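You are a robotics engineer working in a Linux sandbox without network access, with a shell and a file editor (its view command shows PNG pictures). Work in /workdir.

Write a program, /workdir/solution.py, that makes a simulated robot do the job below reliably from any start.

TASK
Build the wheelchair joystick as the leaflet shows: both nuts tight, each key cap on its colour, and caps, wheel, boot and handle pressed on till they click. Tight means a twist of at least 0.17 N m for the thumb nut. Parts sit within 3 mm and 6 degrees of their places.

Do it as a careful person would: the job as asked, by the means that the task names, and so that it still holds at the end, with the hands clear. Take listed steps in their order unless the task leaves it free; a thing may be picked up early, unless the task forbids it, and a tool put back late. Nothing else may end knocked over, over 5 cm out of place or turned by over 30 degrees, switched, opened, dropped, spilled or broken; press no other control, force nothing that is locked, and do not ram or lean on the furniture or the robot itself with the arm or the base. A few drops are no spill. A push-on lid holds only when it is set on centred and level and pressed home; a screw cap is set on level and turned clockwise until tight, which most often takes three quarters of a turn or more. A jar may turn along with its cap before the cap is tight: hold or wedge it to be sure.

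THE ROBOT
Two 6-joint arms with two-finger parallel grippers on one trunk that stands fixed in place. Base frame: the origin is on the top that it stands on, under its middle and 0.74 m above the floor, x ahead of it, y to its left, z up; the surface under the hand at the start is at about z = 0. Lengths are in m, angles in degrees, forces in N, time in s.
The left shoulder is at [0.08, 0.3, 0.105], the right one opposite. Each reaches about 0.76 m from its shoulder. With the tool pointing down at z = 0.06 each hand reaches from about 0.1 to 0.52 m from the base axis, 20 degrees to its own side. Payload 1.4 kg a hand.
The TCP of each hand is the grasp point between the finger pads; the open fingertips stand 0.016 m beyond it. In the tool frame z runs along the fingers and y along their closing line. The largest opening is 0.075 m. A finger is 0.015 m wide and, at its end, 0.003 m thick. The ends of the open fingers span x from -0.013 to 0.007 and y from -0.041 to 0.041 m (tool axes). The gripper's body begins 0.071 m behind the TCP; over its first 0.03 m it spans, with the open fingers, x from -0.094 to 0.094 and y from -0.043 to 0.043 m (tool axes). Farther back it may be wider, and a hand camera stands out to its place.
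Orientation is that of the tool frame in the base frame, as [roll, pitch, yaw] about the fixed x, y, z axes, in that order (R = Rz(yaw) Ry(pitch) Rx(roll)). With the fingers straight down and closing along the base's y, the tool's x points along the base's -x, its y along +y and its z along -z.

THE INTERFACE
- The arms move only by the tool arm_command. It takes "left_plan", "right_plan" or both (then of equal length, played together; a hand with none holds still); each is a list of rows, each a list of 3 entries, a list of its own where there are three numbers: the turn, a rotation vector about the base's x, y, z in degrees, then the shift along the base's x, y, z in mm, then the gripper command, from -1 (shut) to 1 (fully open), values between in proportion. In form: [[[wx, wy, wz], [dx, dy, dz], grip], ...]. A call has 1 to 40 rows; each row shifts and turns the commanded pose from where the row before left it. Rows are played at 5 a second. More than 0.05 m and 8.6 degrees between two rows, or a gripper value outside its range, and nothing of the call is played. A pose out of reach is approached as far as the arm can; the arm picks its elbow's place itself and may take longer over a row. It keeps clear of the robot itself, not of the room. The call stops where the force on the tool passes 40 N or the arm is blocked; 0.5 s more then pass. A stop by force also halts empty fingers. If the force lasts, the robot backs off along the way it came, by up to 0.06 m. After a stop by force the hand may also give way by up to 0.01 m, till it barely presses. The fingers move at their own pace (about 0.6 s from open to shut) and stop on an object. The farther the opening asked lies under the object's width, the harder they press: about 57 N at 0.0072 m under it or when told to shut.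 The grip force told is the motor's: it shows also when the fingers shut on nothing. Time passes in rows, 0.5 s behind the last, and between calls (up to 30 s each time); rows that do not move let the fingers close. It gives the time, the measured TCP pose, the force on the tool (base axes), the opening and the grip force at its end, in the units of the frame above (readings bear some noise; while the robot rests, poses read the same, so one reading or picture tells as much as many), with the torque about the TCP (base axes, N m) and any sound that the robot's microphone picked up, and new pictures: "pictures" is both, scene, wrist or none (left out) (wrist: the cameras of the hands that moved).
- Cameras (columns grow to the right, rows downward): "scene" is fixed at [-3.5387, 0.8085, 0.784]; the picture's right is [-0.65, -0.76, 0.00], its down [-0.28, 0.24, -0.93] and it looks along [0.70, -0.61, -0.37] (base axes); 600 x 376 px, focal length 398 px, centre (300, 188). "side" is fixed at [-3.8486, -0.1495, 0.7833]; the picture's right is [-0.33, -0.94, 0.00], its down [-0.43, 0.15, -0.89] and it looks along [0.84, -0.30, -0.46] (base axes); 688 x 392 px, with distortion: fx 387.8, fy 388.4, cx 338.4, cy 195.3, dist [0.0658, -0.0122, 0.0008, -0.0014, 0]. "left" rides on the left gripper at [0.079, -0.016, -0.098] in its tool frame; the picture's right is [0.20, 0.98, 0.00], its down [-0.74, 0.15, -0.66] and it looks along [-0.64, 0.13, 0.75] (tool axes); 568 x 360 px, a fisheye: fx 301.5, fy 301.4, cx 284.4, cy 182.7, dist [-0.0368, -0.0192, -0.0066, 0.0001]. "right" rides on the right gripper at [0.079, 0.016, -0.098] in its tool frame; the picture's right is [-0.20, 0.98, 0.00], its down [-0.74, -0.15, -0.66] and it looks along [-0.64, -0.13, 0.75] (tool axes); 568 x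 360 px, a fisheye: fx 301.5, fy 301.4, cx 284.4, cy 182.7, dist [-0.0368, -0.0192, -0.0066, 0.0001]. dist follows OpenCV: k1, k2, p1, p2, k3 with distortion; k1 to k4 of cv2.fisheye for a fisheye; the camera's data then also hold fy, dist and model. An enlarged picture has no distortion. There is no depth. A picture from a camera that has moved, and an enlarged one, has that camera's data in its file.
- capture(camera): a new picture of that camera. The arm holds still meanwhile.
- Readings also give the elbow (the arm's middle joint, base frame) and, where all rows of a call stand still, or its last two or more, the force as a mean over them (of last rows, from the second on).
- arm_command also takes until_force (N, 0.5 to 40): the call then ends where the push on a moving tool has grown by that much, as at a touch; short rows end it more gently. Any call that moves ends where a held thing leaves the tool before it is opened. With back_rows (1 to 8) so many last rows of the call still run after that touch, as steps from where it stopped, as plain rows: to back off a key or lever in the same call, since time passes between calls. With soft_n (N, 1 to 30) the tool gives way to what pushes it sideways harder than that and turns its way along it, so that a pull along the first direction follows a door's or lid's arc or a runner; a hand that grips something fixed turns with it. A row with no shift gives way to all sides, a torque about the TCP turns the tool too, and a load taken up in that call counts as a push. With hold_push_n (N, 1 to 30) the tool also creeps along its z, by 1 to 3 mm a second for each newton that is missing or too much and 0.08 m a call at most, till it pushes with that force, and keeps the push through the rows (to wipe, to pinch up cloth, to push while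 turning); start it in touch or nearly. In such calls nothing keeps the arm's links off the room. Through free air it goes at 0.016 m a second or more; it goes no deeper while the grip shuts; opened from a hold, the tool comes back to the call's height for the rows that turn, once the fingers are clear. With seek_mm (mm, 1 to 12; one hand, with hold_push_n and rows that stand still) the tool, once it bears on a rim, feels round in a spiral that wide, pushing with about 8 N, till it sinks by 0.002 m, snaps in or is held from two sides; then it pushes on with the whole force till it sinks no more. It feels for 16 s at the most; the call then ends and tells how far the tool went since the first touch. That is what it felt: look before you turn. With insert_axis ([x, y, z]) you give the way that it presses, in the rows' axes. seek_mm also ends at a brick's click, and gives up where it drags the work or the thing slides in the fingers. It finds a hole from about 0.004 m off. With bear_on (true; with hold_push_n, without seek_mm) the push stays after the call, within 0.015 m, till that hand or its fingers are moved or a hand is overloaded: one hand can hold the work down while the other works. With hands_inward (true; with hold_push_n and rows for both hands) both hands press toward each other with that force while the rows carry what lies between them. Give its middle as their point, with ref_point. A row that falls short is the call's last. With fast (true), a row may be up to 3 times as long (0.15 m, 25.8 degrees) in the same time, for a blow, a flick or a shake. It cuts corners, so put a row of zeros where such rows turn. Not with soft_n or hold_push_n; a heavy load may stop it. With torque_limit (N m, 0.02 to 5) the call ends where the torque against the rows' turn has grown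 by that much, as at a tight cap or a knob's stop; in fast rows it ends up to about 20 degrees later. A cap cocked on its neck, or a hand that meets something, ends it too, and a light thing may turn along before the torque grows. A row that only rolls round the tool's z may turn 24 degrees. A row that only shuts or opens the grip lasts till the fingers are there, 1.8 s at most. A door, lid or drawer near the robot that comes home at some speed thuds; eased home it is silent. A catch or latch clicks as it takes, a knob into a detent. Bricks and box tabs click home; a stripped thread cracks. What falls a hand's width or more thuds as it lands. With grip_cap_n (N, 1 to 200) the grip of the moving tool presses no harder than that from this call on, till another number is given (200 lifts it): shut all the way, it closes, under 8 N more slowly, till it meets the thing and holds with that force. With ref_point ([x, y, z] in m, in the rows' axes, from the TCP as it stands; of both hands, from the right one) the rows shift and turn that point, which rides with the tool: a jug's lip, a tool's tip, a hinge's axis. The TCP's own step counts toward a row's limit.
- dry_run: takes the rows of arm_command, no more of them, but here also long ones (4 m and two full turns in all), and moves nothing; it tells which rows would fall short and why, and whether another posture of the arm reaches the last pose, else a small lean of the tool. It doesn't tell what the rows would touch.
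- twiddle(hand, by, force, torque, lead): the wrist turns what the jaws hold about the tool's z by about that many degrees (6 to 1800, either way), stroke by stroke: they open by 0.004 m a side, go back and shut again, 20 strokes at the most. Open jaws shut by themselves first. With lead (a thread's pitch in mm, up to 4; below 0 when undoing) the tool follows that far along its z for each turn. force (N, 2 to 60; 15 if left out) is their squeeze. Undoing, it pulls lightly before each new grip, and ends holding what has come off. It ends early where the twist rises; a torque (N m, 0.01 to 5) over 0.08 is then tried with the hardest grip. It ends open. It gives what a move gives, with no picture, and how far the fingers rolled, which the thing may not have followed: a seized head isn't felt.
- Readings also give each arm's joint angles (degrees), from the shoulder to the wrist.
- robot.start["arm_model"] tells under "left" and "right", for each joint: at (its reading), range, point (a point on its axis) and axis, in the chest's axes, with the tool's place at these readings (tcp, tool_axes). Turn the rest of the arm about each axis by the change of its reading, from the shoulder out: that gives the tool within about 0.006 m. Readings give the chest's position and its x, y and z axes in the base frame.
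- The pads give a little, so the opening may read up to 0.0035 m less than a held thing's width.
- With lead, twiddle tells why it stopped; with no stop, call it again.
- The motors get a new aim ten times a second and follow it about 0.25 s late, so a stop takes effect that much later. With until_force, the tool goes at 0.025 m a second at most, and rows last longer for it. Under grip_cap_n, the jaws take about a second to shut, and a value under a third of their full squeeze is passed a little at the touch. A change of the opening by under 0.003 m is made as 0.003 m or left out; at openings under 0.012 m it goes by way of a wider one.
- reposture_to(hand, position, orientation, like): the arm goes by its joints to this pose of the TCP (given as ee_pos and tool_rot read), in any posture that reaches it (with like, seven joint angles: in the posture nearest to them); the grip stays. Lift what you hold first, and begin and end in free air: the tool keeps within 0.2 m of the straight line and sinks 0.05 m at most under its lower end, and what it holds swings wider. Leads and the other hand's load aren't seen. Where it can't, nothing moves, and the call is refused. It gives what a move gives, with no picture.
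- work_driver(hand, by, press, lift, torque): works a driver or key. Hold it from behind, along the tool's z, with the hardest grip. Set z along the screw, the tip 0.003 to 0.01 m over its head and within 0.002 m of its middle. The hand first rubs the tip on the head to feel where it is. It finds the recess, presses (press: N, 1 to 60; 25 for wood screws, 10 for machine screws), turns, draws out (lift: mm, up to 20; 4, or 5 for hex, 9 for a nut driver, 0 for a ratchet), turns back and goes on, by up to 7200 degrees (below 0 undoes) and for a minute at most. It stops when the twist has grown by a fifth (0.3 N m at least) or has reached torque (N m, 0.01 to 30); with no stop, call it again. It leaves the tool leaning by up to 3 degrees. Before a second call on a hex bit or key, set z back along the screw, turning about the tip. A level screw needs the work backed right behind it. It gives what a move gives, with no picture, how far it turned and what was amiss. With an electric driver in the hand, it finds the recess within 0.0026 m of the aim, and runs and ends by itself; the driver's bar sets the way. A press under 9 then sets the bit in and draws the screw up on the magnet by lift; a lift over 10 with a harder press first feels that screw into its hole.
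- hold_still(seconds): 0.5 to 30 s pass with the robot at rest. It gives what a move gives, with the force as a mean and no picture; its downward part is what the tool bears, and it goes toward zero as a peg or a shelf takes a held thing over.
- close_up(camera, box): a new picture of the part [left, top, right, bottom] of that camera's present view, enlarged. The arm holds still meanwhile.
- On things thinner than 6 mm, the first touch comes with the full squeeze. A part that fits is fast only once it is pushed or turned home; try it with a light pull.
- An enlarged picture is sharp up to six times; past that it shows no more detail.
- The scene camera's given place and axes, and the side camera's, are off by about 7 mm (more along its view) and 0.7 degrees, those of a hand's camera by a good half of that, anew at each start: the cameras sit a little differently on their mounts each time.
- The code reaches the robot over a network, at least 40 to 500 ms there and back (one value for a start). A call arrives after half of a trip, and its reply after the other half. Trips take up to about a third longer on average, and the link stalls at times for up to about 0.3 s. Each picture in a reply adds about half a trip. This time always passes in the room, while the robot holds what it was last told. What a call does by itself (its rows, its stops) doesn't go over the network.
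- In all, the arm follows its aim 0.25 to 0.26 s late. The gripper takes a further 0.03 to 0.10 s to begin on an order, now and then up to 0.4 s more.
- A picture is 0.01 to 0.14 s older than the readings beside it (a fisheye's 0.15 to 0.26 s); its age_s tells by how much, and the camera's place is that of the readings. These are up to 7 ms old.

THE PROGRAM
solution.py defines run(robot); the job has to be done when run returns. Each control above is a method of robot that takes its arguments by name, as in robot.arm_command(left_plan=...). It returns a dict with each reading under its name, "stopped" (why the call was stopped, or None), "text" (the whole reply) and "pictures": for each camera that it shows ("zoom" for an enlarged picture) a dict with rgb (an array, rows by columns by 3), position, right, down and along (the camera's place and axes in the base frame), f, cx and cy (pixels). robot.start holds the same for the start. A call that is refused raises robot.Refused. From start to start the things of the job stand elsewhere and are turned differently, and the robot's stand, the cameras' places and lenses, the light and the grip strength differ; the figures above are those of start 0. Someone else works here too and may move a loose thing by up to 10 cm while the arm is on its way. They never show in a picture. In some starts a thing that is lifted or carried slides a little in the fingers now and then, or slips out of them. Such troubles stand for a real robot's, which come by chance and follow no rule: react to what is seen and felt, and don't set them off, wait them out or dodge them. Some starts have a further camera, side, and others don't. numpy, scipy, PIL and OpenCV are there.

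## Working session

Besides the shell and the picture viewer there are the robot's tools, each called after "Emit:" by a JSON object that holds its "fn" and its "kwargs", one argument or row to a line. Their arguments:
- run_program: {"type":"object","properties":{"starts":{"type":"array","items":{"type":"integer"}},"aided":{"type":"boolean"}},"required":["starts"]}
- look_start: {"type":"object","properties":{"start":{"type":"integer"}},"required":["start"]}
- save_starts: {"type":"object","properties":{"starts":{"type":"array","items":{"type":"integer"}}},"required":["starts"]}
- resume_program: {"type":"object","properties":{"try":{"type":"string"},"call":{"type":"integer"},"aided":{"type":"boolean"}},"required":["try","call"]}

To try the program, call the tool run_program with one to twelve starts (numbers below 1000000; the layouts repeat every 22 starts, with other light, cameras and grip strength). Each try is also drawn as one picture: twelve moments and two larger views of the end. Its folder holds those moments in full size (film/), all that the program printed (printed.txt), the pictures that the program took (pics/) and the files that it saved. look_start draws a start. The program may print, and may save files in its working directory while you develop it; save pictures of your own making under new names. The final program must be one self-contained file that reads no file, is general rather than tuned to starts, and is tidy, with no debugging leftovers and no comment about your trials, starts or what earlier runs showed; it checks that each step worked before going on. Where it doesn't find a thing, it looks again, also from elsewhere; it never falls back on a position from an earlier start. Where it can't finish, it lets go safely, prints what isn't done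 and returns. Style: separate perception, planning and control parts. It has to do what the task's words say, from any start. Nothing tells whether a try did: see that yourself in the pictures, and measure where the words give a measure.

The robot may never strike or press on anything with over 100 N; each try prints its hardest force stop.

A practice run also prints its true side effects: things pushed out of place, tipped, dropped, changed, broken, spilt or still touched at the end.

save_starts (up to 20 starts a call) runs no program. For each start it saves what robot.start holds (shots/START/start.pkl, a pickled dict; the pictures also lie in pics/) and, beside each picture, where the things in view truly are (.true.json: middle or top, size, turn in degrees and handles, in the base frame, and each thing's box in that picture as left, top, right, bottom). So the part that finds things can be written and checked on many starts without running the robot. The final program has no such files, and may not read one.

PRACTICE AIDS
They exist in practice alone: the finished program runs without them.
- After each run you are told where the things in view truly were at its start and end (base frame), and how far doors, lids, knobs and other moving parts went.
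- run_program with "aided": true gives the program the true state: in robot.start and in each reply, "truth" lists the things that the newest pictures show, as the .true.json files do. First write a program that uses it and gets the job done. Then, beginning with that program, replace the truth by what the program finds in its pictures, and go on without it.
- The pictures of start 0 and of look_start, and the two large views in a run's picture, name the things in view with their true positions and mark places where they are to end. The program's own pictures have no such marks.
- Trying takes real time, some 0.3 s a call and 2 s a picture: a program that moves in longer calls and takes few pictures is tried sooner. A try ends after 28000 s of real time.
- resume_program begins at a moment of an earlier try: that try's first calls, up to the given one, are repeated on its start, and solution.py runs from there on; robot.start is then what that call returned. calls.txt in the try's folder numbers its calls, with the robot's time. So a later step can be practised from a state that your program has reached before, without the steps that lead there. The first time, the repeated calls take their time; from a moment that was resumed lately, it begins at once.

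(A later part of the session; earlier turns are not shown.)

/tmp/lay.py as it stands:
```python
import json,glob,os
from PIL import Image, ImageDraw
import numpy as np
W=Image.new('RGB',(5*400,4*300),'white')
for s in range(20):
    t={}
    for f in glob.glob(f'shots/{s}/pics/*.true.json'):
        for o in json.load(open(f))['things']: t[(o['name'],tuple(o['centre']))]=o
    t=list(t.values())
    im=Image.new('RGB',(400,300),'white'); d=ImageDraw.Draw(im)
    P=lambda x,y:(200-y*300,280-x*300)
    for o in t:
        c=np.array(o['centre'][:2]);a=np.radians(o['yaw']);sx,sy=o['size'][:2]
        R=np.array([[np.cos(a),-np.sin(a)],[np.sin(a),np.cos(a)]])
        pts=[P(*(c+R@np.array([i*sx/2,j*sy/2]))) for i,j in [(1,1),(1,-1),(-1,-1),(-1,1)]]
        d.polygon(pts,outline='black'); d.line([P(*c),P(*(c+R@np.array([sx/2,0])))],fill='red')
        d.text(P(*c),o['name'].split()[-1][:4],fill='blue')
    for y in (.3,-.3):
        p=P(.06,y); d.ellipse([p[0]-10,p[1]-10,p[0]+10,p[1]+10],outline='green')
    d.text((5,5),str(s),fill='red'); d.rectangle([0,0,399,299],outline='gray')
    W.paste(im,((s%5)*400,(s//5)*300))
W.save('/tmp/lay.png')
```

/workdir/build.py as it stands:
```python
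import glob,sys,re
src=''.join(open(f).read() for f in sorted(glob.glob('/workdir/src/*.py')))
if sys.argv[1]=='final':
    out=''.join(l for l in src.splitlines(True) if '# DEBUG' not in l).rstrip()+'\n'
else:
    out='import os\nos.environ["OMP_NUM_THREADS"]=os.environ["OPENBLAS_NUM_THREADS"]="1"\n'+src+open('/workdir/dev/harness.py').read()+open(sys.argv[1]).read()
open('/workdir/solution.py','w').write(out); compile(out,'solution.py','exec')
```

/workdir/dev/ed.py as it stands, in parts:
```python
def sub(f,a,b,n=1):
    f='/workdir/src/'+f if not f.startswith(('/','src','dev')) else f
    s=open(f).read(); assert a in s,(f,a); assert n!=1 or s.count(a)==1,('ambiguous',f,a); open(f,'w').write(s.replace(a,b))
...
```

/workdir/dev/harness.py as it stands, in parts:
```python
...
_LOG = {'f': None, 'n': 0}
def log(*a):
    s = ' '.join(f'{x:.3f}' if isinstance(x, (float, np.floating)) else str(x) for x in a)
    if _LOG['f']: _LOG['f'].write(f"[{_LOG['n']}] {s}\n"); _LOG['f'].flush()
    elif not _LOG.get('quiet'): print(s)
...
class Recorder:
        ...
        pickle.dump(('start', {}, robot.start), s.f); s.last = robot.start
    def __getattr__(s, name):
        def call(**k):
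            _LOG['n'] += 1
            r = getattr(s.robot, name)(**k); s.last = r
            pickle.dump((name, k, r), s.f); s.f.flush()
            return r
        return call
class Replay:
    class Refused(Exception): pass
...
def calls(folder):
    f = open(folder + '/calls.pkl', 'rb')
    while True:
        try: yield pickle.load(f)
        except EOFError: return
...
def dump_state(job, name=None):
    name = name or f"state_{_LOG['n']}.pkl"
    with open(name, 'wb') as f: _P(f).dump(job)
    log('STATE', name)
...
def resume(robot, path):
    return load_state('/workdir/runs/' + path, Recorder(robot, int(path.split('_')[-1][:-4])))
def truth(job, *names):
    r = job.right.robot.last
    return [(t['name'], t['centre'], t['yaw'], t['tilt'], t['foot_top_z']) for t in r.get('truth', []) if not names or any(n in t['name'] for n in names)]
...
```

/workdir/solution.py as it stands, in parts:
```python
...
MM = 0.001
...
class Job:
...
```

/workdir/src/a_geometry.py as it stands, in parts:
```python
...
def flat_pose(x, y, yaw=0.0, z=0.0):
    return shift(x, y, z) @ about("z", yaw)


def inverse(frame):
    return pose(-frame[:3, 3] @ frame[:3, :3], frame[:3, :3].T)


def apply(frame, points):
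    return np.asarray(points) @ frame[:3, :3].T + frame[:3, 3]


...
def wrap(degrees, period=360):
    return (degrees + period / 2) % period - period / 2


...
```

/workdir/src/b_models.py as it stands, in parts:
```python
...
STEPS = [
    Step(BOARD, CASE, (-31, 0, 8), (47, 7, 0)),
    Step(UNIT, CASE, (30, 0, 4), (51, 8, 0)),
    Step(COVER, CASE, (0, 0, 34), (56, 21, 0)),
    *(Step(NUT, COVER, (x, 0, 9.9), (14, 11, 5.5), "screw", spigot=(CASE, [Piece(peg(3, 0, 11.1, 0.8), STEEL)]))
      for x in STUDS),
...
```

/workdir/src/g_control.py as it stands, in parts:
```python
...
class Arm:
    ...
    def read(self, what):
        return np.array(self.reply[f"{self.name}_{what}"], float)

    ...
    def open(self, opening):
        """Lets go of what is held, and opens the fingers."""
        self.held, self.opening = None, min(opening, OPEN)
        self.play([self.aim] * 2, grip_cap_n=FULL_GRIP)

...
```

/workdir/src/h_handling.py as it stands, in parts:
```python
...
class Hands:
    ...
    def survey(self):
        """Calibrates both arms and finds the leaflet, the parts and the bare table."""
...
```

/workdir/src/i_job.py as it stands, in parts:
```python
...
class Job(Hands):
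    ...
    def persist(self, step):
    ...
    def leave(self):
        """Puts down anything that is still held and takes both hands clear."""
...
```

```bash
cd /workdir && cat src/h_handling.py src/i_job.py
```

```text
# ======================================================================================================================
# Control: looking round, taking things and setting them down
# ======================================================================================================================

VIEWS = [(0.29, 0.135, 8, 0, 80), (0.16, 0.22, 25, 15, 0), (0.17, 0.14, 5, 0, 35),
         (0.28, 0.135, 8, 0, -80), (0.16, 0.22, 25, -15, 0), (0.17, 0.14, 5, 0, -35)]
INNER_BEARINGS = np.linspace(0, 100, 11)
OUTER_BEARINGS = {"right": np.linspace(-15, -90, 6), "left": (-15, -30, -45)}
MARGIN = 15 * MM


class Hands:
    """Both arms at work on the table."""

    def __init__(self, robot):
        self.right, self.left = self.arms = Arm(robot, "right"), Arm(robot, "left")
        self.world = World(self.arms)

    def travel(self, arm, goal, margin=MARGIN):
        path = next((path for path in routes(self.world, arm, goal, margin) if arm.can_follow(path)), None)
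        if path is None:
            raise Setback("there is no free way for the hand")
        if arm.follow(path, 0.6 if arm.held else 1.0):
            reached = np.abs(np.array(path) - arm.angles).max(1).argmin()
            arm.follow(path[reached::-1][:5], 0.5)
            raise Setback("the hand was stopped on its way")

    def free_stances(self, arm, stances, margin):
        for goal in stances:
            angles = reach(arm, goal)
            if angles is not None and clearance(self.world, arm, angles, arm.outline_points()) >= margin:
                yield goal

    def park(self, arm):
        if not arm.parked:
            stances = [stance(arm, bearing, 0.15, 0.16, 10) for bearing in (-25, -15, -5, 5, 15)]
            self.travel(arm, next(self.free_stances(arm, stances, MARGIN), stances[-1]))
            arm.parked = True

    def make_way_for(self, arm):
        self.park(self.left if arm is self.right else self.right)

    def look_round(self, arm, bearings, margin=MARGIN):
        """Pictures from many postures along a ring round the arm's base."""
        pictures = []
        for bearing, (radius, *rest) in zip(bearings, itertools.cycle(VIEWS)):
            stances = [stance(arm, bearing, radius - shorter, *rest) for shorter in (0, 0.04, 0.08, 0.14)]
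            for goal in itertools.islice(self.free_stances(arm, stances, margin), 1):
                with contextlib.suppress(Setback):
                    self.travel(arm, goal, margin)
                    pictures.append(arm.snap())
        return pictures

    def calibrate_arms(self):
        """Each arm looks over the middle first, and swings outward only as far as it has seen the table go."""
        world, pictures = self.world, []
        self.right.slide(stance(self.right, 0, 0.25, 0.14, 5), 0.6)
        for arm, margin in ((self.right, MARGIN), (self.left, 40 * MM)):
            escape = way_out(world, arm, margin)
            if escape:
                arm.follow(escape, 0.5)
            own = self.look_round(arm, INNER_BEARINGS, margin)
            learn_hand(arm.calibration, own)
            pictures += own
            world.leaflet = find_leaflet(calibrate(pictures))
            world.learn_table(Chart(pictures, world.fixtures))
            pictures += self.look_round(arm, OUTER_BEARINGS[arm.name])
            self.park(arm)
        return pictures

    def survey(self):
        """Calibrates both arms and finds the leaflet, the parts and the bare table."""
        world, pictures = self.world, self.calibrate_arms()
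        world.leaflet = find_leaflet(calibrate(pictures))
        chart, missing = Chart(pictures, world.fixtures), []
        for kind in PARTS:
            thing = find(chart, RESTING[kind], world.things)
            (world.things if thing else missing).append(thing or Thing(kind, shift(0.3), lost=True))
        before = [picture.camera for picture in pictures]
        world.leaflet = find_leaflet(calibrate(pictures, anchors_of(world.things, pictures)))
        for thing in world.things:
            view = best_views(pictures, thing.pose, thing.kind, 1)[0]
            thing.pose = view.camera @ inverse(before[pictures.index(view)]) @ thing.pose
            rest_on_table(thing, pictures, world.bodies(thing))
        world.learn_table(Chart(pictures, world.fixtures))
        world.things += missing
        log("found", [(thing.kind.name, thing.pose[:3, 3] / MM, thing.lost) for thing in world.things])  # DEBUG

    def search(self, thing):
        """Looks for a lost thing: first round where it was, then all over the table with both cameras."""
        world, group, pictures = self.world, self.world.group(thing), []
        kinds = [merged(group)] if len(group) > 1 else RESTING[thing.kind.upright]
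        nearer = min(self.arms, key=lambda arm: polar(arm, thing.pose)[1] - (0.1 if arm is self.right else 0))
        bearing = np.clip(-np.sign(nearer.linkage.base[1]) * polar(nearer, thing.pose)[0], -80, 85)
        rounds = [(nearer, bearing + np.array([20, 5, 10, -20, -5, -10]))]
        for arm, bearings in rounds + [(arm, [*INNER_BEARINGS, *OUTER_BEARINGS[arm.name]]) for arm in self.arms]:
            self.make_way_for(arm)
            arm.opening = arm.opening if arm.held else OPEN
            pictures += self.look_round(arm, bearings)
            known = [other for other in world.built + world.loose if other not in group and other is not arm.held]
            found = find(Chart(pictures, world.fixtures), kinds, known)
            if found:
                rest_on_table(found, pictures, [other.body for other in known])
                world.move(thing, found.pose)
                thing.kind, thing.lost = thing.kind if thing.built else found.kind, False
                log("FOUND", thing.kind.name, thing.pose[:3, 3] / MM, yaw_of(thing.pose))  # DEBUG
                return
        raise Setback(f"the {thing.kind.upright.name} is nowhere to be seen")

    def look_at(self, arm, thing, picture=None):
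        """Measures anew where a thing stands. If it is not there, it counts as lost, with all that is built on it."""
        picture = picture or arm.snap(apply(thing.pose, thing.kind.box))
        expected = thing.pose if thing.built else shift(z=-thing.pose[2, 3]) @ thing.pose
        fit = refit(picture, thing.kind, expected, self.world.bodies(thing, arm.held))
        log("   look", thing.kind.name, step_between(thing.pose, fit.pose) / U, fit.support, fit.weakest, fit.length / MM, "z", fit.pose[2, 3] / MM); show(picture, thing.kind.pieces, fit)  # DEBUG
        if not fit.good():
            self.world.group(thing)[0].lost = True
            raise Setback(f"the {thing.kind.name} is not where it was")
        self.world.move(thing, fit.pose)

    def check_hold(self, arm, picture=None):
        """Measures how the held part sits in the fingers."""
        picture = picture or arm.snap(apply(arm.load, arm.held.kind.box))
        fit = refit_in_hand(picture, arm.held.kind, arm.hold, self.world.bodies(*self.world.group(arm.held)))
        show(picture, arm.held.kind.pieces, Fit(picture.tool @ fit.pose))  # DEBUG
        if fit.good(0.35):
            arm.hold = fit.pose
            picture.load = arm.held.kind.pieces, arm.hold

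    def close_on(self, thing, grasp):
        """Brings the open fingers, which are close by, round a thing and shuts them."""
        arm = grasp.arm
        if arm.settle(levelled(thing.pose) @ grasp.tool, 1.0 * MM) > 3 * MM:
            raise Setback(f"something keeps the fingers from the {thing.kind.name}")
        planned = inverse(grasp.tool)
        hold = nudge(planned, step_between(planned, inverse(arm.tool) @ levelled(thing.pose)) * (0, 1, 0, 1, 0, 1))
        arm.shut(grasp.grip.force)
        if not 0.55 * grasp.grip.width < arm.width < grasp.grip.width + 3 * MM:
            arm.open(grasp.opening)
            raise Setback(f"the fingers did not close on the {thing.kind.name}")
        arm.held, arm.hold = thing, hold

    def approach(self, thing, grasp):
        """Takes the open hand to just over a thing."""
        self.make_way_for(grasp.arm)
        grasp.arm.opening = grasp.opening
        self.travel(grasp.arm, above(levelled(thing.pose) @ grasp.tool, grasp.rise))

    def descend(self, thing, grasp):
        for rise in (grasp.rise - 8 * MM, 7 * MM):
            grasp.arm.guide(above(levelled(thing.pose) @ grasp.tool, rise))

    def take(self, thing, grasp):
        log("TAKE", thing.kind.name, thing.pose[:3, 3] / MM, grasp.arm.name, grasp.yaw, grasp.lean, grasp.opening / MM)  # DEBUG
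        self.approach(thing, grasp)
        self.look_at(grasp.arm, thing)
        self.descend(thing, grasp)
        self.close_on(thing, grasp)
        self.check_hold(grasp.arm)
        grasp.arm.lift(28 * MM)

    def put(self, grasp, place):
        """Sets the held thing down on the table."""
        arm, thing = grasp.arm, grasp.arm.held
        log("PUT", thing.kind.name, place[:3, 3] / MM, yaw_of(place))  # DEBUG
        self.travel(arm, shift(z=25 * MM) @ place @ inverse(arm.hold))
        self.check_hold(arm)
        goal = place @ inverse(arm.hold)
        arm.guide(shift(z=7 * MM) @ goal)
        if arm.settle(shift(z=-0.8 * MM) @ goal, 3 * MM, 1.2 * MM) > 4 * MM:
            raise Setback(f"something lies under the {thing.kind.name}")
        self.world.move(thing, flat_pose(*arm.load[:2, 3], yaw_of(arm.load)))
        arm.open(grasp.opening)
        arm.lift(grasp.rise)
        self.look_at(arm, thing)

    def carry(self, thing, kind, places, allows=None):
        """Moves a thing to one of the rated places and stands it there as the given kind. Tells whether it could."""
        for grasp, setting, place in transfers(self.world, thing, kind, places, allows):
            if self.can_take(thing, grasp):
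                self.take(thing, grasp)
                if kind is not thing.kind:
                    thing.kind, grasp.arm.hold = kind, grasp.arm.hold @ thing.kind.rest
                self.put(setting, place)
                return True
        return False

    def can_take(self, thing, grasp):
        """Asks the robot whether a grasp keeps clear of the robot itself."""
        self.make_way_for(grasp.arm)
        tool, arm = levelled(thing.pose) @ grasp.tool, grasp.arm
        path = [reach(arm, goal, 0.0) for goal in (raised(arm, above(tool, grasp.rise)), above(tool, grasp.rise), tool)]
        arm.opening = grasp.opening
        return all(angles is not None for angles in path) and arm.can_follow(
            list(np.linspace(arm.aim_angles, path[0], 20)) + path)

    def make_room(self, thing):
        """Moves another part aside: one that keeps a thing from being taken, or else one from the middle."""
        world = self.world
        blocker = None if grasps_for(world, thing, self.arms) else blocker_of(world, thing)
        centre = thing.pose if blocker else shift(0.27, -0.1)
        for other in [blocker] if blocker else sorted(world.loose, key=lambda other: distance(other.pose, centre)):
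            least = max(distance(other.pose, centre) + 0.03, 0.15)
            places = [entry for entry in spots(world, self.right, other, other.kind) if distance(entry[1], centre) > least]
            if other is not thing and self.carry(other, other.kind, places):
                return
        raise Setback(f"the {thing.kind.upright.name} cannot be brought within reach")

    def set_aside(self, arm):
        """Puts down whatever the hand holds, at a free place close by."""
        thing = arm.held
        thing.pose = thing.pose if thing.built else levelled(arm.load)
        grasp = Grasp(arm, thing.kind, thing.kind.grips[0], 0, 0)
        grasp.tool = inverse(arm.hold)
        place = best_place(self.world, thing, grasp, spots(self.world, arm, thing, thing.kind))[1]
        if place is None:
            raise Setback(f"there is no room for the {thing.kind.name}")
        self.put(grasp, place)

    def recover(self):
        """After a setback: lifts the hands, finds what is lost, and puts down what is held."""
        for arm in (arm for arm in self.arms if not arm.parked):
            if arm.opening == 0 and (not arm.held or arm.held.built and arm.held.kind is not CASE):
                arm.open(arm.width + 10 * MM)
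            arm.lift(0.06)
        for thing in (thing for thing in self.world.things if thing.lost):
            self.search(thing)
        for arm in (arm for arm in self.arms if arm.held):
            self.set_aside(arm)


# ======================================================================================================================
# The job
# ======================================================================================================================

TRIES = 6
PROBES = np.array([(0, 0), (1.3, 0), (-1.3, 0), (0, 1.3), (0, -1.3), (2.6, 0), (-2.6, 0)]) * MM
PRESSES = (12, 20, 27, 33)
PITCH, SWING = 1 * MM, 100
RUNNING_PUSH, TIGHTENING_PUSH = 12, 17
SNUG_TWIST, LEAST_TWIST, FULL_TWIST = 0.15, 0.24, 0.30


class Job(Hands):
    """The steps of the leaflet. The right hand does them; the left one brings what lies on its side."""

    def __init__(self, robot):
        super().__init__(robot)
        self.seated, self.done = {}, []

    def persist(self, step):
        for attempt in range(TRIES):
            try:
                if attempt or any(thing.lost for thing in self.world.things):
                    self.recover()
                self.place_case()
                self.do(step)
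                return
            except Setback as setback:
                print(f"Setback with the {step.kind.name}: {setback}.")
                log("SETBACK", setback)  # DEBUG
        raise Setback(f"the {step.kind.name} could not be fitted")

    def place_case(self):
        """Sees to it that the case stands where the right arm can do every step."""
        world, case = self.world, self.world.part(CASE)
        allows = functools.partial(bench_allows, world, self.right)
        for _ in range(8):
            if allows(case.pose):
                return
            if not (self.carry(case, CASE, benches(world, self.right), allows)
                    or not grasps_for(world, case, [self.right], (0,))
                    and self.carry(case, CASE, spots(world, self.right, case, CASE))):
                self.make_room(case)
        raise Setback("the case cannot be brought to a place to build at")

    def fetch(self, step):
        """Gets a step's part into the right hand, in a grasp with which it can be seated."""
        world, arm, kind = self.world, self.right, step.kind
        for _ in range(6):
            things = [thing for thing in world.loose if thing.kind.upright is kind]
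            direct = [(cost, grasp, thing) for thing in things if thing.kind is kind
                      for cost, grasp in grasps_for(world, thing, [arm], (0,), seating_yaws(step))[:4]]
            for _, grasp, thing in sorted(direct, key=lambda entry: entry[0]):
                if self.can_take(thing, grasp):
                    self.take(thing, grasp)
                    arm.hold = aligned(arm.hold, step)
                    return thing
            thing = min(things, key=lambda thing: polar(arm, thing.pose)[1])
            allows = functools.partial(can_seat_from, world, arm, thing, step)
            if not self.carry(thing, kind, spots(world, arm, thing, kind), allows):
                self.make_room(thing)
        raise Setback(f"the {kind.name} cannot be brought within reach")

    def do(self, step):
        log("STEP", step.kind.name)  # DEBUG
        arm, thing = self.right, self.seated.get(step)
        if thing is None or not thing.built:
            thing = self.seated[step] = self.fetch(step)
            self.seat(step)
        elif step.fastening:
            self.take_in_seat(step)
        if step.fastening:
            (self.screw if step.fastening == "screw" else self.press)(step)
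        if arm.held:
            arm.open(max(arm.width, step.kind.grips[0].width) + 10 * MM)
            arm.lift(step.kind.high[2] - step.kind.grips[0].tips[2] + 14 * MM)
        self.confirm(step)

    def seat(self, step):
        """Lines the held part up with its seat by sight, and lowers it there."""
        world, arm, host = self.world, self.right, self.world.part(step.host)
        seat = step.seat

        def over(height, x=0.0, y=0.0):
            return levelled(host.pose @ seat) @ shift(x, y, height) @ inverse(arm.hold)

        self.travel(arm, over(step.clear + 6 * MM, y=-step.aside))
        self.check_hold(arm)
        picture = arm.snap()
        self.look_at(arm, host, picture)
        if step.spigot:
            owner, pieces = step.spigot
            seat = inverse(host.pose) @ find_spigot(arm.snap(apply(host.pose @ seat, pieces[0].points)), pieces,
                                                    host.pose @ seat, world.bodies(world.part(owner), arm.held))
        arm.settle(over(step.clear + 5 * MM), 1.5 * MM, 2.5 * MM)
        arm.settle(over(step.mouth + 4 * MM), 1.0 * MM, 2 * MM)
        if not step.kind.long:
            picture = arm.snap()
            self.check_hold(arm, picture)
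            self.look_at(arm, host, picture)
        for probe in PROBES @ about("z", step.yaw)[:2, :2].T:
            arm.settle(over(step.mouth + 3 * MM, *probe), 0.45 * MM, 2 * MM)
            if self.sink(step, (host.pose @ seat)[2, 3]):
                arm.held.pose, arm.held.built = levelled(host.pose @ seat) @ shift(z=step.rest), True
                return
            arm.slide(shift(z=over(step.mouth + 4 * MM)[2, 3] - arm.aimed[2, 3]) @ arm.aimed)
        arm.slide(shift(z=step.clear - step.mouth + 3 * MM) @ arm.aimed)
        raise Setback(f"the {step.kind.name} does not go into its seat")

    def sink(self, step, level):
        """Lowers the held part straight down by stages, with a light push where it sticks. Tells whether it got there."""
        arm = self.right
        stages = np.linspace(step.mouth + 3 * MM, step.rest - 0.5 * MM, 2 + int((step.mouth - step.rest) / (7 * MM)))
        for height in level + stages[1:]:
            arm.slide(shift(z=height - arm.load[2, 3]) @ arm.aimed, 0.15)
            log("   sunk to", (arm.load[2, 3] - level) / MM, "of", (height - level) / MM)  # DEBUG
            if arm.load[2, 3] > height + 1.5 * MM or height == level + stages[-1]:
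                posture = arm.aim_angles
                arm.push(posture, 4)
                arm.push(posture, 0)
                log("   felt", (arm.load[2, 3] - level) / MM)  # DEBUG
            if arm.load[2, 3] > height + 2.2 * MM:
                return False
        return True

    def look_at_seated(self, step, spread):
        """Measures the host and the part in its seat. Tells how far the part is from where it belongs."""
        arm, host, thing = self.right, self.world.part(step.host), self.seated[step]
        picture = arm.snap()
        if not thing.kind.long:
            self.look_at(arm, host, picture)
        fit = refit(picture, thing.kind, thing.pose, self.world.bodies(thing), spread)
        log("   seated", thing.kind.name, step_between(host.pose @ step.seat, fit.pose) / U, fit.support, fit.weakest); show(picture, thing.kind.pieces, fit)  # DEBUG
        if not fit.good(0.4):
            thing.lose(thing.pose)
            raise Setback(f"the {thing.kind.name} is not in its seat")
        return fit.pose

    def seat_grasp(self, step, yaw):
        grip = copy.copy(step.kind.grips[0])
        grip.force = FULL_GRIP
        return Grasp(self.right, step.kind, grip, yaw, 0, 11 * MM)

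    def take_in_seat(self, step):
        """Grips anew a part that is in its seat but not yet fast."""
        thing, grasp = self.seated[step], self.seat_grasp(step, step.yaw)
        self.approach(thing, grasp)
        thing.pose = self.look_at_seated(step, (0.2, 0.2, 0.01, 1, 1, 1))
        self.descend(thing, grasp)
        self.close_on(thing, grasp)

    def press(self, step):
        """Pushes the held part down, harder by stages, till it clicks."""
        arm = self.right
        arm.shut()
        posture, arm.sounds = arm.angles, ""
        for force in PRESSES:
            if arm.push(posture, force) or "snap" in arm.sounds:
                break
        arm.push(posture, 0)
        if "snap" not in arm.sounds:
            raise Setback(f"the {step.kind.name} did not click")

    def screw(self, step):
        """Runs the held nut down stroke by stroke till it is snug, then tightens it."""
        arm, nut, snug = self.right, self.seated[step], False
        for _ in range(22):
            if snug and self.tighten():
                return
            snug = not snug and self.stroke(step)
            grasp = self.seat_grasp(step, 30 if snug else SWING)
            arm.open(grasp.opening)
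            arm.follow(turning(arm, arm.aimed, nut.pose[:3, 3], self.hand_yaw(nut) - grasp.yaw))
            nut.pose = levelled(self.look_at_seated(step, (0.2, 0.2, 0.01, 1.5, 1.5, 0.1)))
            self.close_on(nut, grasp)
        raise Setback("the nut does not get tight")

    def hand_yaw(self, thing):
        return yaw_of(inverse(thing.pose) @ self.right.tool @ DOWN)

    def stroke(self, step):
        """Turns the nut as far as the wrist goes, pressing down to keep the case still. Tells whether it got snug."""
        arm, nut = self.right, self.seated[step]
        start = self.hand_yaw(nut)
        path = turning(arm, arm.tool, arm.load[:3, 3], start + SWING, PITCH * (start + SWING) / 360)
        arm.push(path[0], RUNNING_PUSH, 1)
        snug = arm.twist(path[1:], SNUG_TWIST)
        arm.ease(path)
        height = nut.pose[2, 3] - (self.world.part(step.host).pose @ step.seat)[2, 3]
        nut.pose = shift(z=-min(PITCH * (start - self.hand_yaw(nut)) / 360, height)) @ nut.pose
        log("   stroke", start, self.hand_yaw(nut), "height", height / MM, snug)  # DEBUG
        return bool(snug)

    def tighten(self):
        """Turns the nut by small steps under a firm push while reading the twist. Tells whether it got tight."""
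        arm, twists = self.right, [0.0, 0.0]
        path = turning(arm, arm.tool, arm.load[:3, 3], 50, step=4)
        for angles in path:
            stopped = arm.push(angles, TIGHTENING_PUSH, 3)
            twists.append(float(arm.read("wrist_torque")[2]))
            if stopped or twists[-1] >= FULL_TWIST or LEAST_TWIST <= twists[-1] < twists[-3] + 0.015:
                break
        arm.ease(path)
        log("   twists", np.array(twists[2:]))  # DEBUG
        return min(twists[-2:]) >= LEAST_TWIST or twists[-1] >= FULL_TWIST

    def confirm(self, step):
        """Checks in a picture that the part sits in its place."""
        host, thing = self.world.part(step.host), self.seated[step]
        thing.pose = host.pose @ step.seat @ pose(rotation=(inverse(host.pose) @ thing.pose)[:3, :3])
        found = self.look_at_seated(step, (0.5, 0.5, 2, 2, 2, 0.3 if step.fastening else 1.5))
        if np.linalg.norm(found[:3, 3] - thing.pose[:3, 3]) > 2.8 * MM:
            raise Setback(f"the {thing.kind.name} is not quite home")

    def leave(self):
        """Puts down anything that is still held and takes both hands clear."""
        for thing in self.world.things:
            thing.lost = False
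        for action in (self.recover, *(functools.partial(self.park, arm) for arm in self.arms)):
            with contextlib.suppress(Setback):
                action()


def run(robot):
    job, left = Job(robot), list(STEPS)
    try:
        job.survey()
        while left:
            job.persist(left[0])
            left.pop(0)
    except (Setback, robot.Refused) as trouble:
        print(f"Stopped: {trouble}. Not done: {', '.join(step.kind.name for step in left)}.")
    job.leave()
    if not left:
        print("The joystick is built.")
```

```bash
cd /workdir && cat dev/ed.py; cat dev/sh.sh; cat dev/mont.py; cat dev/env.py; cat dev/lay.py | head -40; ls dev runs | head -120; df -h /workdir | tail -1; du -sh runs
```

```text
def sub(f,a,b,n=1):
    f='/workdir/src/'+f if not f.startswith(('/','src','dev')) else f
    s=open(f).read(); assert a in s,(f,a); assert n!=1 or s.count(a)==1,('ambiguous',f,a); open(f,'w').write(s.replace(a,b))
def between(f,a,b,new):
    f='/workdir/src/'+f; s=open(f).read(); i=s.index(a); j=s.index(b,i+1) if b else len(s); open(f,'w').write(s[:i]+new+s[j:])
cd /workdir; d=$(ls -d runs/* | tail -1); sed 's/right reply t=[0-9.]* //; s/stop=None//; s/  */ /g; s/ sd \[.*//' $d/log.txt | grep -v "dry every" | grep -v "] err" | cut -c1-${1:-230}; ls $d/ov_*.png >/dev/null 2>&1 && python3 dev/mont.py 4 400 1 $(ls $d/ov_*.png | sort -V | tail -${2:-8})
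import sys,glob
from PIL import Image, ImageDraw
import numpy as np
def mont(files,out='/tmp/a.png',cols=3,w=568,gain=1.0,rot=True):
    ims=[]
    for f in files:
        im=Image.open(f).convert('RGB') if isinstance(f,str) else Image.fromarray(f)
        if gain!=1: im=Image.fromarray((255*(np.asarray(im)/255.)**(1/gain)).astype('uint8'))
        if rot: im=im.rotate(180)
        im=im.resize((w,int(im.height*w/im.width)),Image.LANCZOS)
        if isinstance(f,str): ImageDraw.Draw(im).text((3,3),f.split('/')[-1],fill='yellow')
        ims.append(im)
    h=max(i.height for i in ims); rows=-(-len(ims)//cols)
    W=Image.new('RGB',(cols*w,rows*h))
    for i,im in enumerate(ims): W.paste(im,((i%cols)*w,(i//cols)*h))
    W.save(out)
if __name__=='__main__':
    mont(sys.argv[4:],cols=int(sys.argv[1]),w=int(sys.argv[2]),gain=float(sys.argv[3]))
import os
os.environ['OMP_NUM_THREADS']=os.environ['OPENBLAS_NUM_THREADS']='1'
import glob,pickle,sys,time,json
for _f in sorted(glob.glob('/workdir/src/*.py')): exec(compile(open(_f).read(),_f,'exec'))
exec(open('/workdir/dev/harness.py').read())
exec(open('/workdir/dev/mont.py').read().split('if __name__')[0]); exec(open('/workdir/dev/plot.py').read())
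np.set_printoptions(precision=2,suppress=True,linewidth=200)
def toolpose(r,h): return pose(r[h+'_ee_pos'],Rotation.from_euler('xyz',r[h+'_tool_rot'],degrees=True).as_matrix())
def rectify(pic,frame,xr,yr,ppm=6,grid=10,gain=1.8):
    xs=np.arange(xr[0],xr[1],1/ppm); ys=np.arange(yr[1],yr[0],-1/ppm); X,Y=np.meshgrid(xs,ys)
    uv=pic.pixels(apply(frame,np.c_[X.ravel(),Y.ravel(),0*X.ravel()]*MM)).reshape(*X.shape,2).astype('float32')
    im=cv2.remap(pic.rgb,uv,None,cv2.INTER_CUBIC); im=(255*(im/255.)**(1/gain)).astype('uint8'); o=im.copy()
    for x in np.arange(np.ceil(xr[0]/grid)*grid,xr[1],grid):
        u=int(round((x-xr[0])*ppm)); cv2.line(o,(u,0),(u,9999),(0,255,255),1); cv2.putText(im,f'{x:.0f}',(u+1,10),0,0.33,(255,255,0))
    for y in np.arange(np.ceil(yr[0]/grid)*grid,yr[1],grid):
        u=int(round((yr[1]-y)*ppm)); cv2.line(o,(0,u),(9999,u),(0,255,255),1); cv2.putText(im,f'{y:.0f}',(0,u-1),0,0.33,(255,255,0))
    return cv2.addWeighted(im,0.75,o,0.25,0)
def layout(s):
    out=[]
    for f in sorted(glob.glob(f'/workdir/shots/{s}/pics/*.true.json')):
        for o in json.load(open(f))['things']:
            if not any(o['name']==q['name'] and o['centre']==q['centre'] for q in out): out.append(o)
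    return out
def leafpiece(): return [Piece([(s,y,z) for s in (-210,210) for y,z in ((-96.5,0),(38.5,265),(96.5,0))],PALE)]
dev:
ba0.py
ba1.py
col.py
ed.py
env.py
harness.py
lay.py
lib0.py
m0.py
m_case.py
m_fing.py
m_parts.py
m_round.py
m_round2.py
meas.py
mont.py
p007.py
plot.py
sh.sh
sv.py
t_acc.py
t_cal.py
t_find.py
t_grasp.py
t_lay.py
t_state.py
t_tab.py
txt.py
x1.py
x2.py
x3.py
x4.py
x5.py
x6.py
x7.py
x_survey.py
xlib.py

runs:
002_start1
003_start1
004_start0
005_start1
005_start13
005_start3
006_start3
007_start0
008_start0
008_start1
008_start2
008_start3
009_start4
009_start5
009_start6
009_start7
009_start8
009_start9
010_start0
010_start17
010_start7
010_start9
011_start0
012_start0
013_start0
014_start0
015_start0
016_start0
017_start0
018_start0
019_start0
020_start0
021_start0
022_start0
023_start0
024_start0
025_start0
026_start0
027_start1
027_start12
027_start14
027_start15
027_start16
027_start18
027_start2
027_start3
027_start4
027_start6
028_start18
/dev/vda        252G  3.2G   79G   4% /
1.6G	runs
```

```bash
cd /workdir && python3 - <<'E'
exec(open('dev/ed.py').read())
sub('dev/harness.py',"""            pickle.dump((name, k, r), s.f); s.f.flush()
            return r
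""","""            pickle.dump((name, k, r), s.f); s.f.flush()
            s.watch(r)
            return r
""")
sub('dev/harness.py',"""    def __getattr__(s, name):
        def call(**k):
            _LOG['n'] += 1
            r = getattr(s.robot""","""    def watch(s, r):
        for t in r.get('truth', []) if isinstance(r, dict) else []:
            c = np.array(t['centre']) / MM; same = s.truth.setdefault(t['name'], [])
            many = 3 if 'cap' in t['name'] else 2 if 'nut' in t['name'] else 1
            near = min(same, key=lambda e: np.linalg.norm(e[0] - c), default=None)
            if near is None or (len(same) < many and np.linalg.norm(near[0] - c) > 10): same.append([c, t['yaw'], t['tilt']]); continue
            if np.linalg.norm(near[0] - c) > 0.7 or abs(near[2] - t['tilt']) > 1.5 or abs(wrap(near[1] - t['yaw'])) > 1.5:
                log('      TRUTH', t['name'], c, 'yaw', t['yaw'], 'tilt', t['tilt'], 'moved', c - near[0]); near[:] = c, t['yaw'], t['tilt']
    def __getattr__(s, name):
        def call(**k):
            _LOG['n'] += 1
            r = getattr(s.robot""")
E
cat > dev/x_full.py <<'E'
def rel(job):
    """true poses of the parts in the true case frame"""
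    T = job.right.robot.truth
    if not T.get('joystick case'): return
    c, yaw, tilt = T['joystick case'][0]
    log('   REL', [(n, apply(inverse(flat_pose(c[0], c[1], yaw)), e[0]).round(1).tolist(), round(wrap(e[1] - yaw), 1), e[2]) for n, l in T.items() for e in l if np.linalg.norm(e[0][:2] - c[:2]) < 95 and n != 'joystick case'])
def run(robot):
    if RESUME:
        job = resume(robot, RESUME)
    else:
        job = Job(Recorder(robot))
    left = STEPS[len(job.done):][:COUNT]
    try:
        if not RESUME:
            job.survey(); dump_state(job)
        while left:
            job.persist(left[0]); job.done.append(left.pop(0).kind.name); rel(job)
            seated, job.seated = job.seated, {}
            job.seated_list = [seated.get(step) for step in STEPS]; dump_state(job); job.seated = seated
    except (Setback, robot.Refused) as trouble:
        print(f"Stopped: {trouble}. Not done: {', '.join(step.kind.name for step in left)}.")
        log(traceback.format_exc())
    except Exception:
        print(traceback.format_exc()[-600:]); log(traceback.format_exc()); return
    job.leave()
    print('calls', _LOG['n'], 'clock', job.right.reply['clock'], 'cpu', round(time.process_time()))
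E
cat > dev/mk.sh <<'E'
# usage: mk.sh RESUME COUNT
cd /workdir; (echo "RESUME, COUNT = ${1:-None}, ${2:-99}"; cat dev/x_full.py) > /tmp/x.py; python3 build.py /tmp/x.py
E
cat > dev/sh.sh <<'E'
# usage: sh.sh RUN FROM TO WIDTH [pattern to drop]
cd /workdir; d=$(ls -d runs/$1* | tail -1); awk -v a=${2:-0} -v b=${3:-99999} '{n=substr($1,2)+0; if ($1 !~ /^\[[0-9]+\]$/ || (n>=a && n<=b)) print}' $d/log.txt | sed 's/ reply t=[0-9.]* / /; s/stop=None//; s/  */ /g; s/\[ /[/g' | grep -v "dry every" | grep -v -E "${5:-zzzz}" | cut -c1-${4:-200}
E
sh dev/mk.sh; python3 -c "
exec(open('dev/env.py').read())
for n,k,r in calls('runs/027_start1'):
    if n=='dry_run': print(r['text'][:300]); break
"; grep -n "dry" runs/027_start1/log.txt | cut -c1-150 | sort | uniq -c | sort -rn | head -3
```

```text
every row is in reach
      1 8:[11] dry every row is in reach
      1 6:[8] dry every row is in reach
      1 62:[88] dry every row is in reach
```

Emit:
{"fn": "run_program", "kwargs": {
  "starts": [3,4,12,6],
  "aided": true
}}

```text
start 3: the program ran to its end; ended at 981 s after 313 calls; force stops 0; side effects: none; picture: runs/029_start3/film.png
truly, at the start (base frame, m): joystick case middle [0.171, -0.207, 0.028], turned -89.0 degrees; stick unit middle [0.354, -0.334, 0.043], turned -40.0 degrees; circuit board middle [0.28, -0.164, 0.01], turned 127.0 degrees; joystick cover middle [0.37, 0.092, 0.01], turned -101.0 degrees; thumb nut middle [0.312, -0.075, 0.007], turned -149.0 degrees; thumb nut middle [0.377, -0.391, 0.007], turned -2.0 degrees; key cap middle [0.379, -0.24, 0.006], turned 95.0 degrees; key cap middle [0.256, -0.259, 0.006], turned -75.0 degrees; speed wheel middle [0.355, -0.134, 0.008], turned 124.0 degrees; rubber boot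 middle [0.391, -0.072, 0.013], turned -137.0 degrees; joystick leaflet middle [0.563, -0.101, 0.133], turned -90.0 degrees; calculator middle [0.64, 0.3, 0.01], turned -98.0 degrees; ruler middle [0.66, -0.57, 0.002], turned -82.0 degrees; target ball middle [0.233, 0.692, 0.035], turned -90.0 degrees
truly, at the end (base frame, m): joystick case middle [0.256, 0.089, 0.028], turned -109.0 degrees; stick unit middle [0.354, -0.334, 0.043], turned -40.0 degrees; circuit board middle [0.28, -0.164, 0.01], turned 127.0 degrees; joystick cover middle [0.37, 0.092, 0.01], turned -101.0 degrees; thumb nut middle [0.138, -0.011, 0.007], turned -117.0 degrees; thumb nut middle [0.377, -0.391, 0.007], turned -2.0 degrees; key cap middle [0.379, -0.24, 0.006], turned 95.0 degrees; key cap middle [0.256, -0.259, 0.006], turned -75.0 degrees; key cap middle [0.155, -0.384, 0.006], turned -8.0 degrees; speed wheel middle [0.355, -0.134, 0.008], turned 124.0 degrees; rubber boot middle [0.391, -0.072, 0.013], turned -137.0 degrees; stick handle middle [0.124, -0.461, 0.014], turned -95.0 degrees; target ball middle [0.233, 0.692, 0.035], turned -90.0 degrees; target ball middle [0.157, 0.736, 0.035], turned -90.0 degrees; target ball middle [0.233, 0.78, 0.035], turned -90.0 degrees; ball holder middle [0.195, 0.78, 0.006], turned -90.0 degrees
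Setback with the circuit board: something lies under the case.
Setback with the circuit board: something lies under the case.
Setback with the circuit board: the case is not where it was.
Setback with the circuit board: something lies under the case.
Setback with the circuit board: something lies under the case.
Setback with the circuit board: the case is not where it was.
Stopped: the circuit board could not be fitted. Not done: circuit board, stick unit, cover, thumb nut, thumb nut, green cap, yellow cap, red cap, speed wheel, rubber boot, handle.
calls 313 clock 274.6 cpu 465

start 4: the program ran to its end; ended at 2133 s after 980 calls; force stops 0; side effects: none; picture: runs/029_start4/film.png
truly, at the start (base frame, m): joystick case middle [0.258, -0.181, 0.028], turned 91.0 degrees; stick unit middle [0.178, -0.142, 0.043], turned -56.0 degrees; circuit board middle [0.279, -0.02, 0.01], turned 92.0 degrees; joystick cover middle [0.401, 0.015, 0.01], turned 116.0 degrees; thumb nut middle [0.246, -0.617, 0.007], turned -23.0 degrees; thumb nut middle [0.409, -0.207, 0.007], turned -67.0 degrees; key cap middle [0.442, -0.432, 0.006], turned -169.0 degrees; key cap middle [0.341, -0.216, 0.006], turned 44.0 degrees; key cap middle [0.214, -0.479, 0.006], turned -132.0 degrees; speed wheel middle [0.427, -0.387, 0.008], turned -72.0 degrees; rubber boot middle [0.369, -0.297, 0.013], turned 28.0 degrees; stick handle middle [0.135, -0.403, 0.014], turned 13.0 degrees; joystick leaflet middle [0.584, -0.163, 0.133], turned -88.0 degrees; calculator middle [0.64, 0.2, 0.01], turned -98.0 degrees; target ball middle [0.233, 0.592, 0.035], turned -90.0 degrees; cone holder middle [0.355, 0.69, 0.011], turned -90.0 degrees
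truly, at the end (base frame, m): joystick case middle [0.309, -0.446, 0.028], turned -41.0 degrees; stick unit middle [0.331, -0.465, 0.047], turned -131.0 degrees; circuit board middle [0.286, -0.425, 0.018], turned -42.0 degrees; joystick cover middle [0.309, -0.446, 0.043], turned -41.0 degrees; thumb nut middle [0.252, -0.395, 0.05], turned -28.0 degrees; thumb nut middle [0.367, -0.496, 0.05], turned -155.0 degrees; key cap middle [0.312, -0.425, 0.05], turned -99.0 degrees; key cap middle [0.3, -0.438, 0.05], turned 88.0 degrees; key cap middle [0.288, -0.452, 0.05], turned -31.0 degrees; speed wheel middle [0.427, -0.387, 0.008], turned -72.0 degrees; rubber boot middle [0.369, -0.297, 0.013], turned 28.0 degrees; stick handle middle [0.135, -0.403, 0.014], turned 13.0 degrees; target ball middle [0.233, 0.592, 0.035], turned -90.0 degrees; target ball middle [0.157, 0.636, 0.035], turned -90.0 degrees; ball holder middle [0.195, 0.68, 0.006], turned -90.0 degrees; joystick leaflet middle [0.584, -0.163, 0.133], turned -88.0 degrees
Setback with the red cap: the red cap is not quite home.
Setback with the red cap: the red cap is not in its seat.
Setback with the red cap: the red cap is nowhere to be seen.
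Setback with the red cap: the red cap is nowhere to be seen.
Setback with the red cap: the red cap is nowhere to be seen.
Setback with the red cap: the red cap is nowhere to be seen.
Stopped: the red cap could not be fitted. Not done: red cap, speed wheel, rubber boot, handle.
calls 980 clock 2065.6 cpu 210

start 12: the program ran to its end; ended at 581 s after 254 calls; force stops 0; side effects: none; picture: runs/029_start12/film.png
truly, at the start (base frame, m): joystick case middle [0.128, 0.15, 0.028], turned 7.0 degrees; stick unit middle [0.151, 0.307, 0.043], turned -30.0 degrees; circuit board middle [0.307, 0.199, 0.01], turned 2.0 degrees; joystick cover middle [0.313, 0.408, 0.01], turned -27.0 degrees; thumb nut middle [0.316, 0.259, 0.007], turned 132.0 degrees; thumb nut middle [0.166, -0.059, 0.007], turned -116.0 degrees; key cap middle [0.267, 0.105, 0.006], turned 133.0 degrees; key cap middle [0.376, 0.272, 0.006], turned 165.0 degrees; key cap middle [0.318, -0.1, 0.006], turned -69.0 degrees; speed wheel middle [0.418, -0.113, 0.008], turned 35.0 degrees; rubber boot middle [0.419, 0.207, 0.013], turned 147.0 degrees; stick handle middle [0.245, -0.19, 0.014], turned -169.0 degrees; joystick leaflet middle [0.603, 0.16, 0.133], turned -79.0 degrees; ruler middle [0.66, -0.27, 0.002], turned -82.0 degrees; calculator middle [0.64, 0.6, 0.01], turned -98.0 degrees
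truly, at the end (base frame, m): joystick case middle [0.247, -0.079, 0.028], turned 43.0 degrees; stick unit middle [0.151, 0.307, 0.043], turned -30.0 degrees; circuit board middle [0.307, 0.199, 0.01], turned 2.0 degrees; joystick cover middle [0.313, 0.408, 0.01], turned -27.0 degrees; thumb nut middle [0.316, 0.259, 0.007], turned 132.0 degrees; thumb nut middle [0.166, -0.059, 0.007], turned -116.0 degrees; key cap middle [0.267, 0.105, 0.006], turned 133.0 degrees; key cap middle [0.366, -0.227, 0.006], turned -22.0 degrees; speed wheel middle [0.418, -0.113, 0.008], turned 35.0 degrees; rubber boot middle [0.419, 0.207, 0.013], turned 147.0 degrees; stick handle middle [0.245, -0.19, 0.014], turned -169.0 degrees
Setback with the circuit board: something keeps the fingers from the circuit board.
Setback with the circuit board: something keeps the fingers from the circuit board.
Setback with the circuit board: something keeps the fingers from the circuit board.
Setback with the circuit board: something keeps the fingers from the circuit board.
Setback with the circuit board: something keeps the fingers from the circuit board.
Setback with the circuit board: something keeps the fingers from the circuit board.
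Stopped: the circuit board could not be fitted. Not done: circuit board, stick unit, cover, thumb nut, thumb nut, green cap, yellow cap, red cap, speed wheel, rubber boot, handle.
calls 254 clock 471.9 cpu 122

start 6: the program ran to its end; ended at 1043 s after 477 calls; force stops 1, the hardest at 40 N; side effects: none; picture: runs/029_start6/film.png
truly, at the start (base frame, m): joystick case middle [0.373, -0.135, 0.028], turned 44.0 degrees; stick unit middle [0.347, -0.048, 0.043], turned -36.0 degrees; joystick cover middle [0.152, 0.062, 0.01], turned -50.0 degrees; thumb nut middle [0.61, -0.164, 0.007], turned 178.0 degrees; thumb nut middle [0.528, -0.459, 0.007], turned -142.0 degrees; key cap middle [0.484, -0.318, 0.006], turned 90.0 degrees; key cap middle [0.26, -0.439, 0.006], turned 114.0 degrees; speed wheel middle [0.37, -0.368, 0.008], turned -106.0 degrees; rubber boot middle [0.261, -0.248, 0.013], turned 24.0 degrees; stick handle middle [0.441, -0.163, 0.014], turned 128.0 degrees; calculator middle [0.24, 0.382, 0.01], turned -53.0 degrees; joystick leaflet middle [0.486, 0.078, 0.133], turned -45.0 degrees
truly, at the end (base frame, m): joystick case middle [0.26, -0.522, 0.028], turned 142.0 degrees; stick unit middle [0.156, -0.132, 0.043], turned -92.0 degrees; circuit board middle [0.35, -0.458, 0.01], turned -29.0 degrees; joystick cover middle [0.07, 0.047, 0.01], turned -89.0 degrees; thumb nut middle [0.611, -0.174, 0.007], turned -139.0 degrees; key cap middle [0.484, -0.318, 0.006], turned 90.0 degrees; key cap middle [0.1, -0.168, 0.006], turned -91.0 degrees; key cap middle [0.26, -0.439, 0.006], turned 114.0 degrees; speed wheel middle [0.37, -0.368, 0.008], turned -106.0 degrees; rubber boot middle [0.096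, -0.359, 0.013], turned 110.0 degrees; stick handle middle [0.233, -0.298, 0.014], turned -64.0 degrees; calculator middle [0.24, 0.382, 0.01], turned -53.0 degrees; joystick leaflet middle [0.454, 0.083, 0.133], turned 2.0 degrees
Setback with the circuit board: the case is not where it was.
Setback with the circuit board: something keeps the fingers from the case.
Setback with the circuit board: something lies under the case.
Setback with the circuit board: the circuit board does not go into its seat.
Setback with the circuit board: the circuit board does not go into its seat.
Setback with the circuit board: the circuit board does not go into its seat.
Stopped: the circuit board could not be fitted. Not done: circuit board, stick unit, cover, thumb nut, thumb nut, green cap, yellow cap, red cap, speed wheel, rubber boot, handle.
calls 477 clock 1043.1 cpu 148
```

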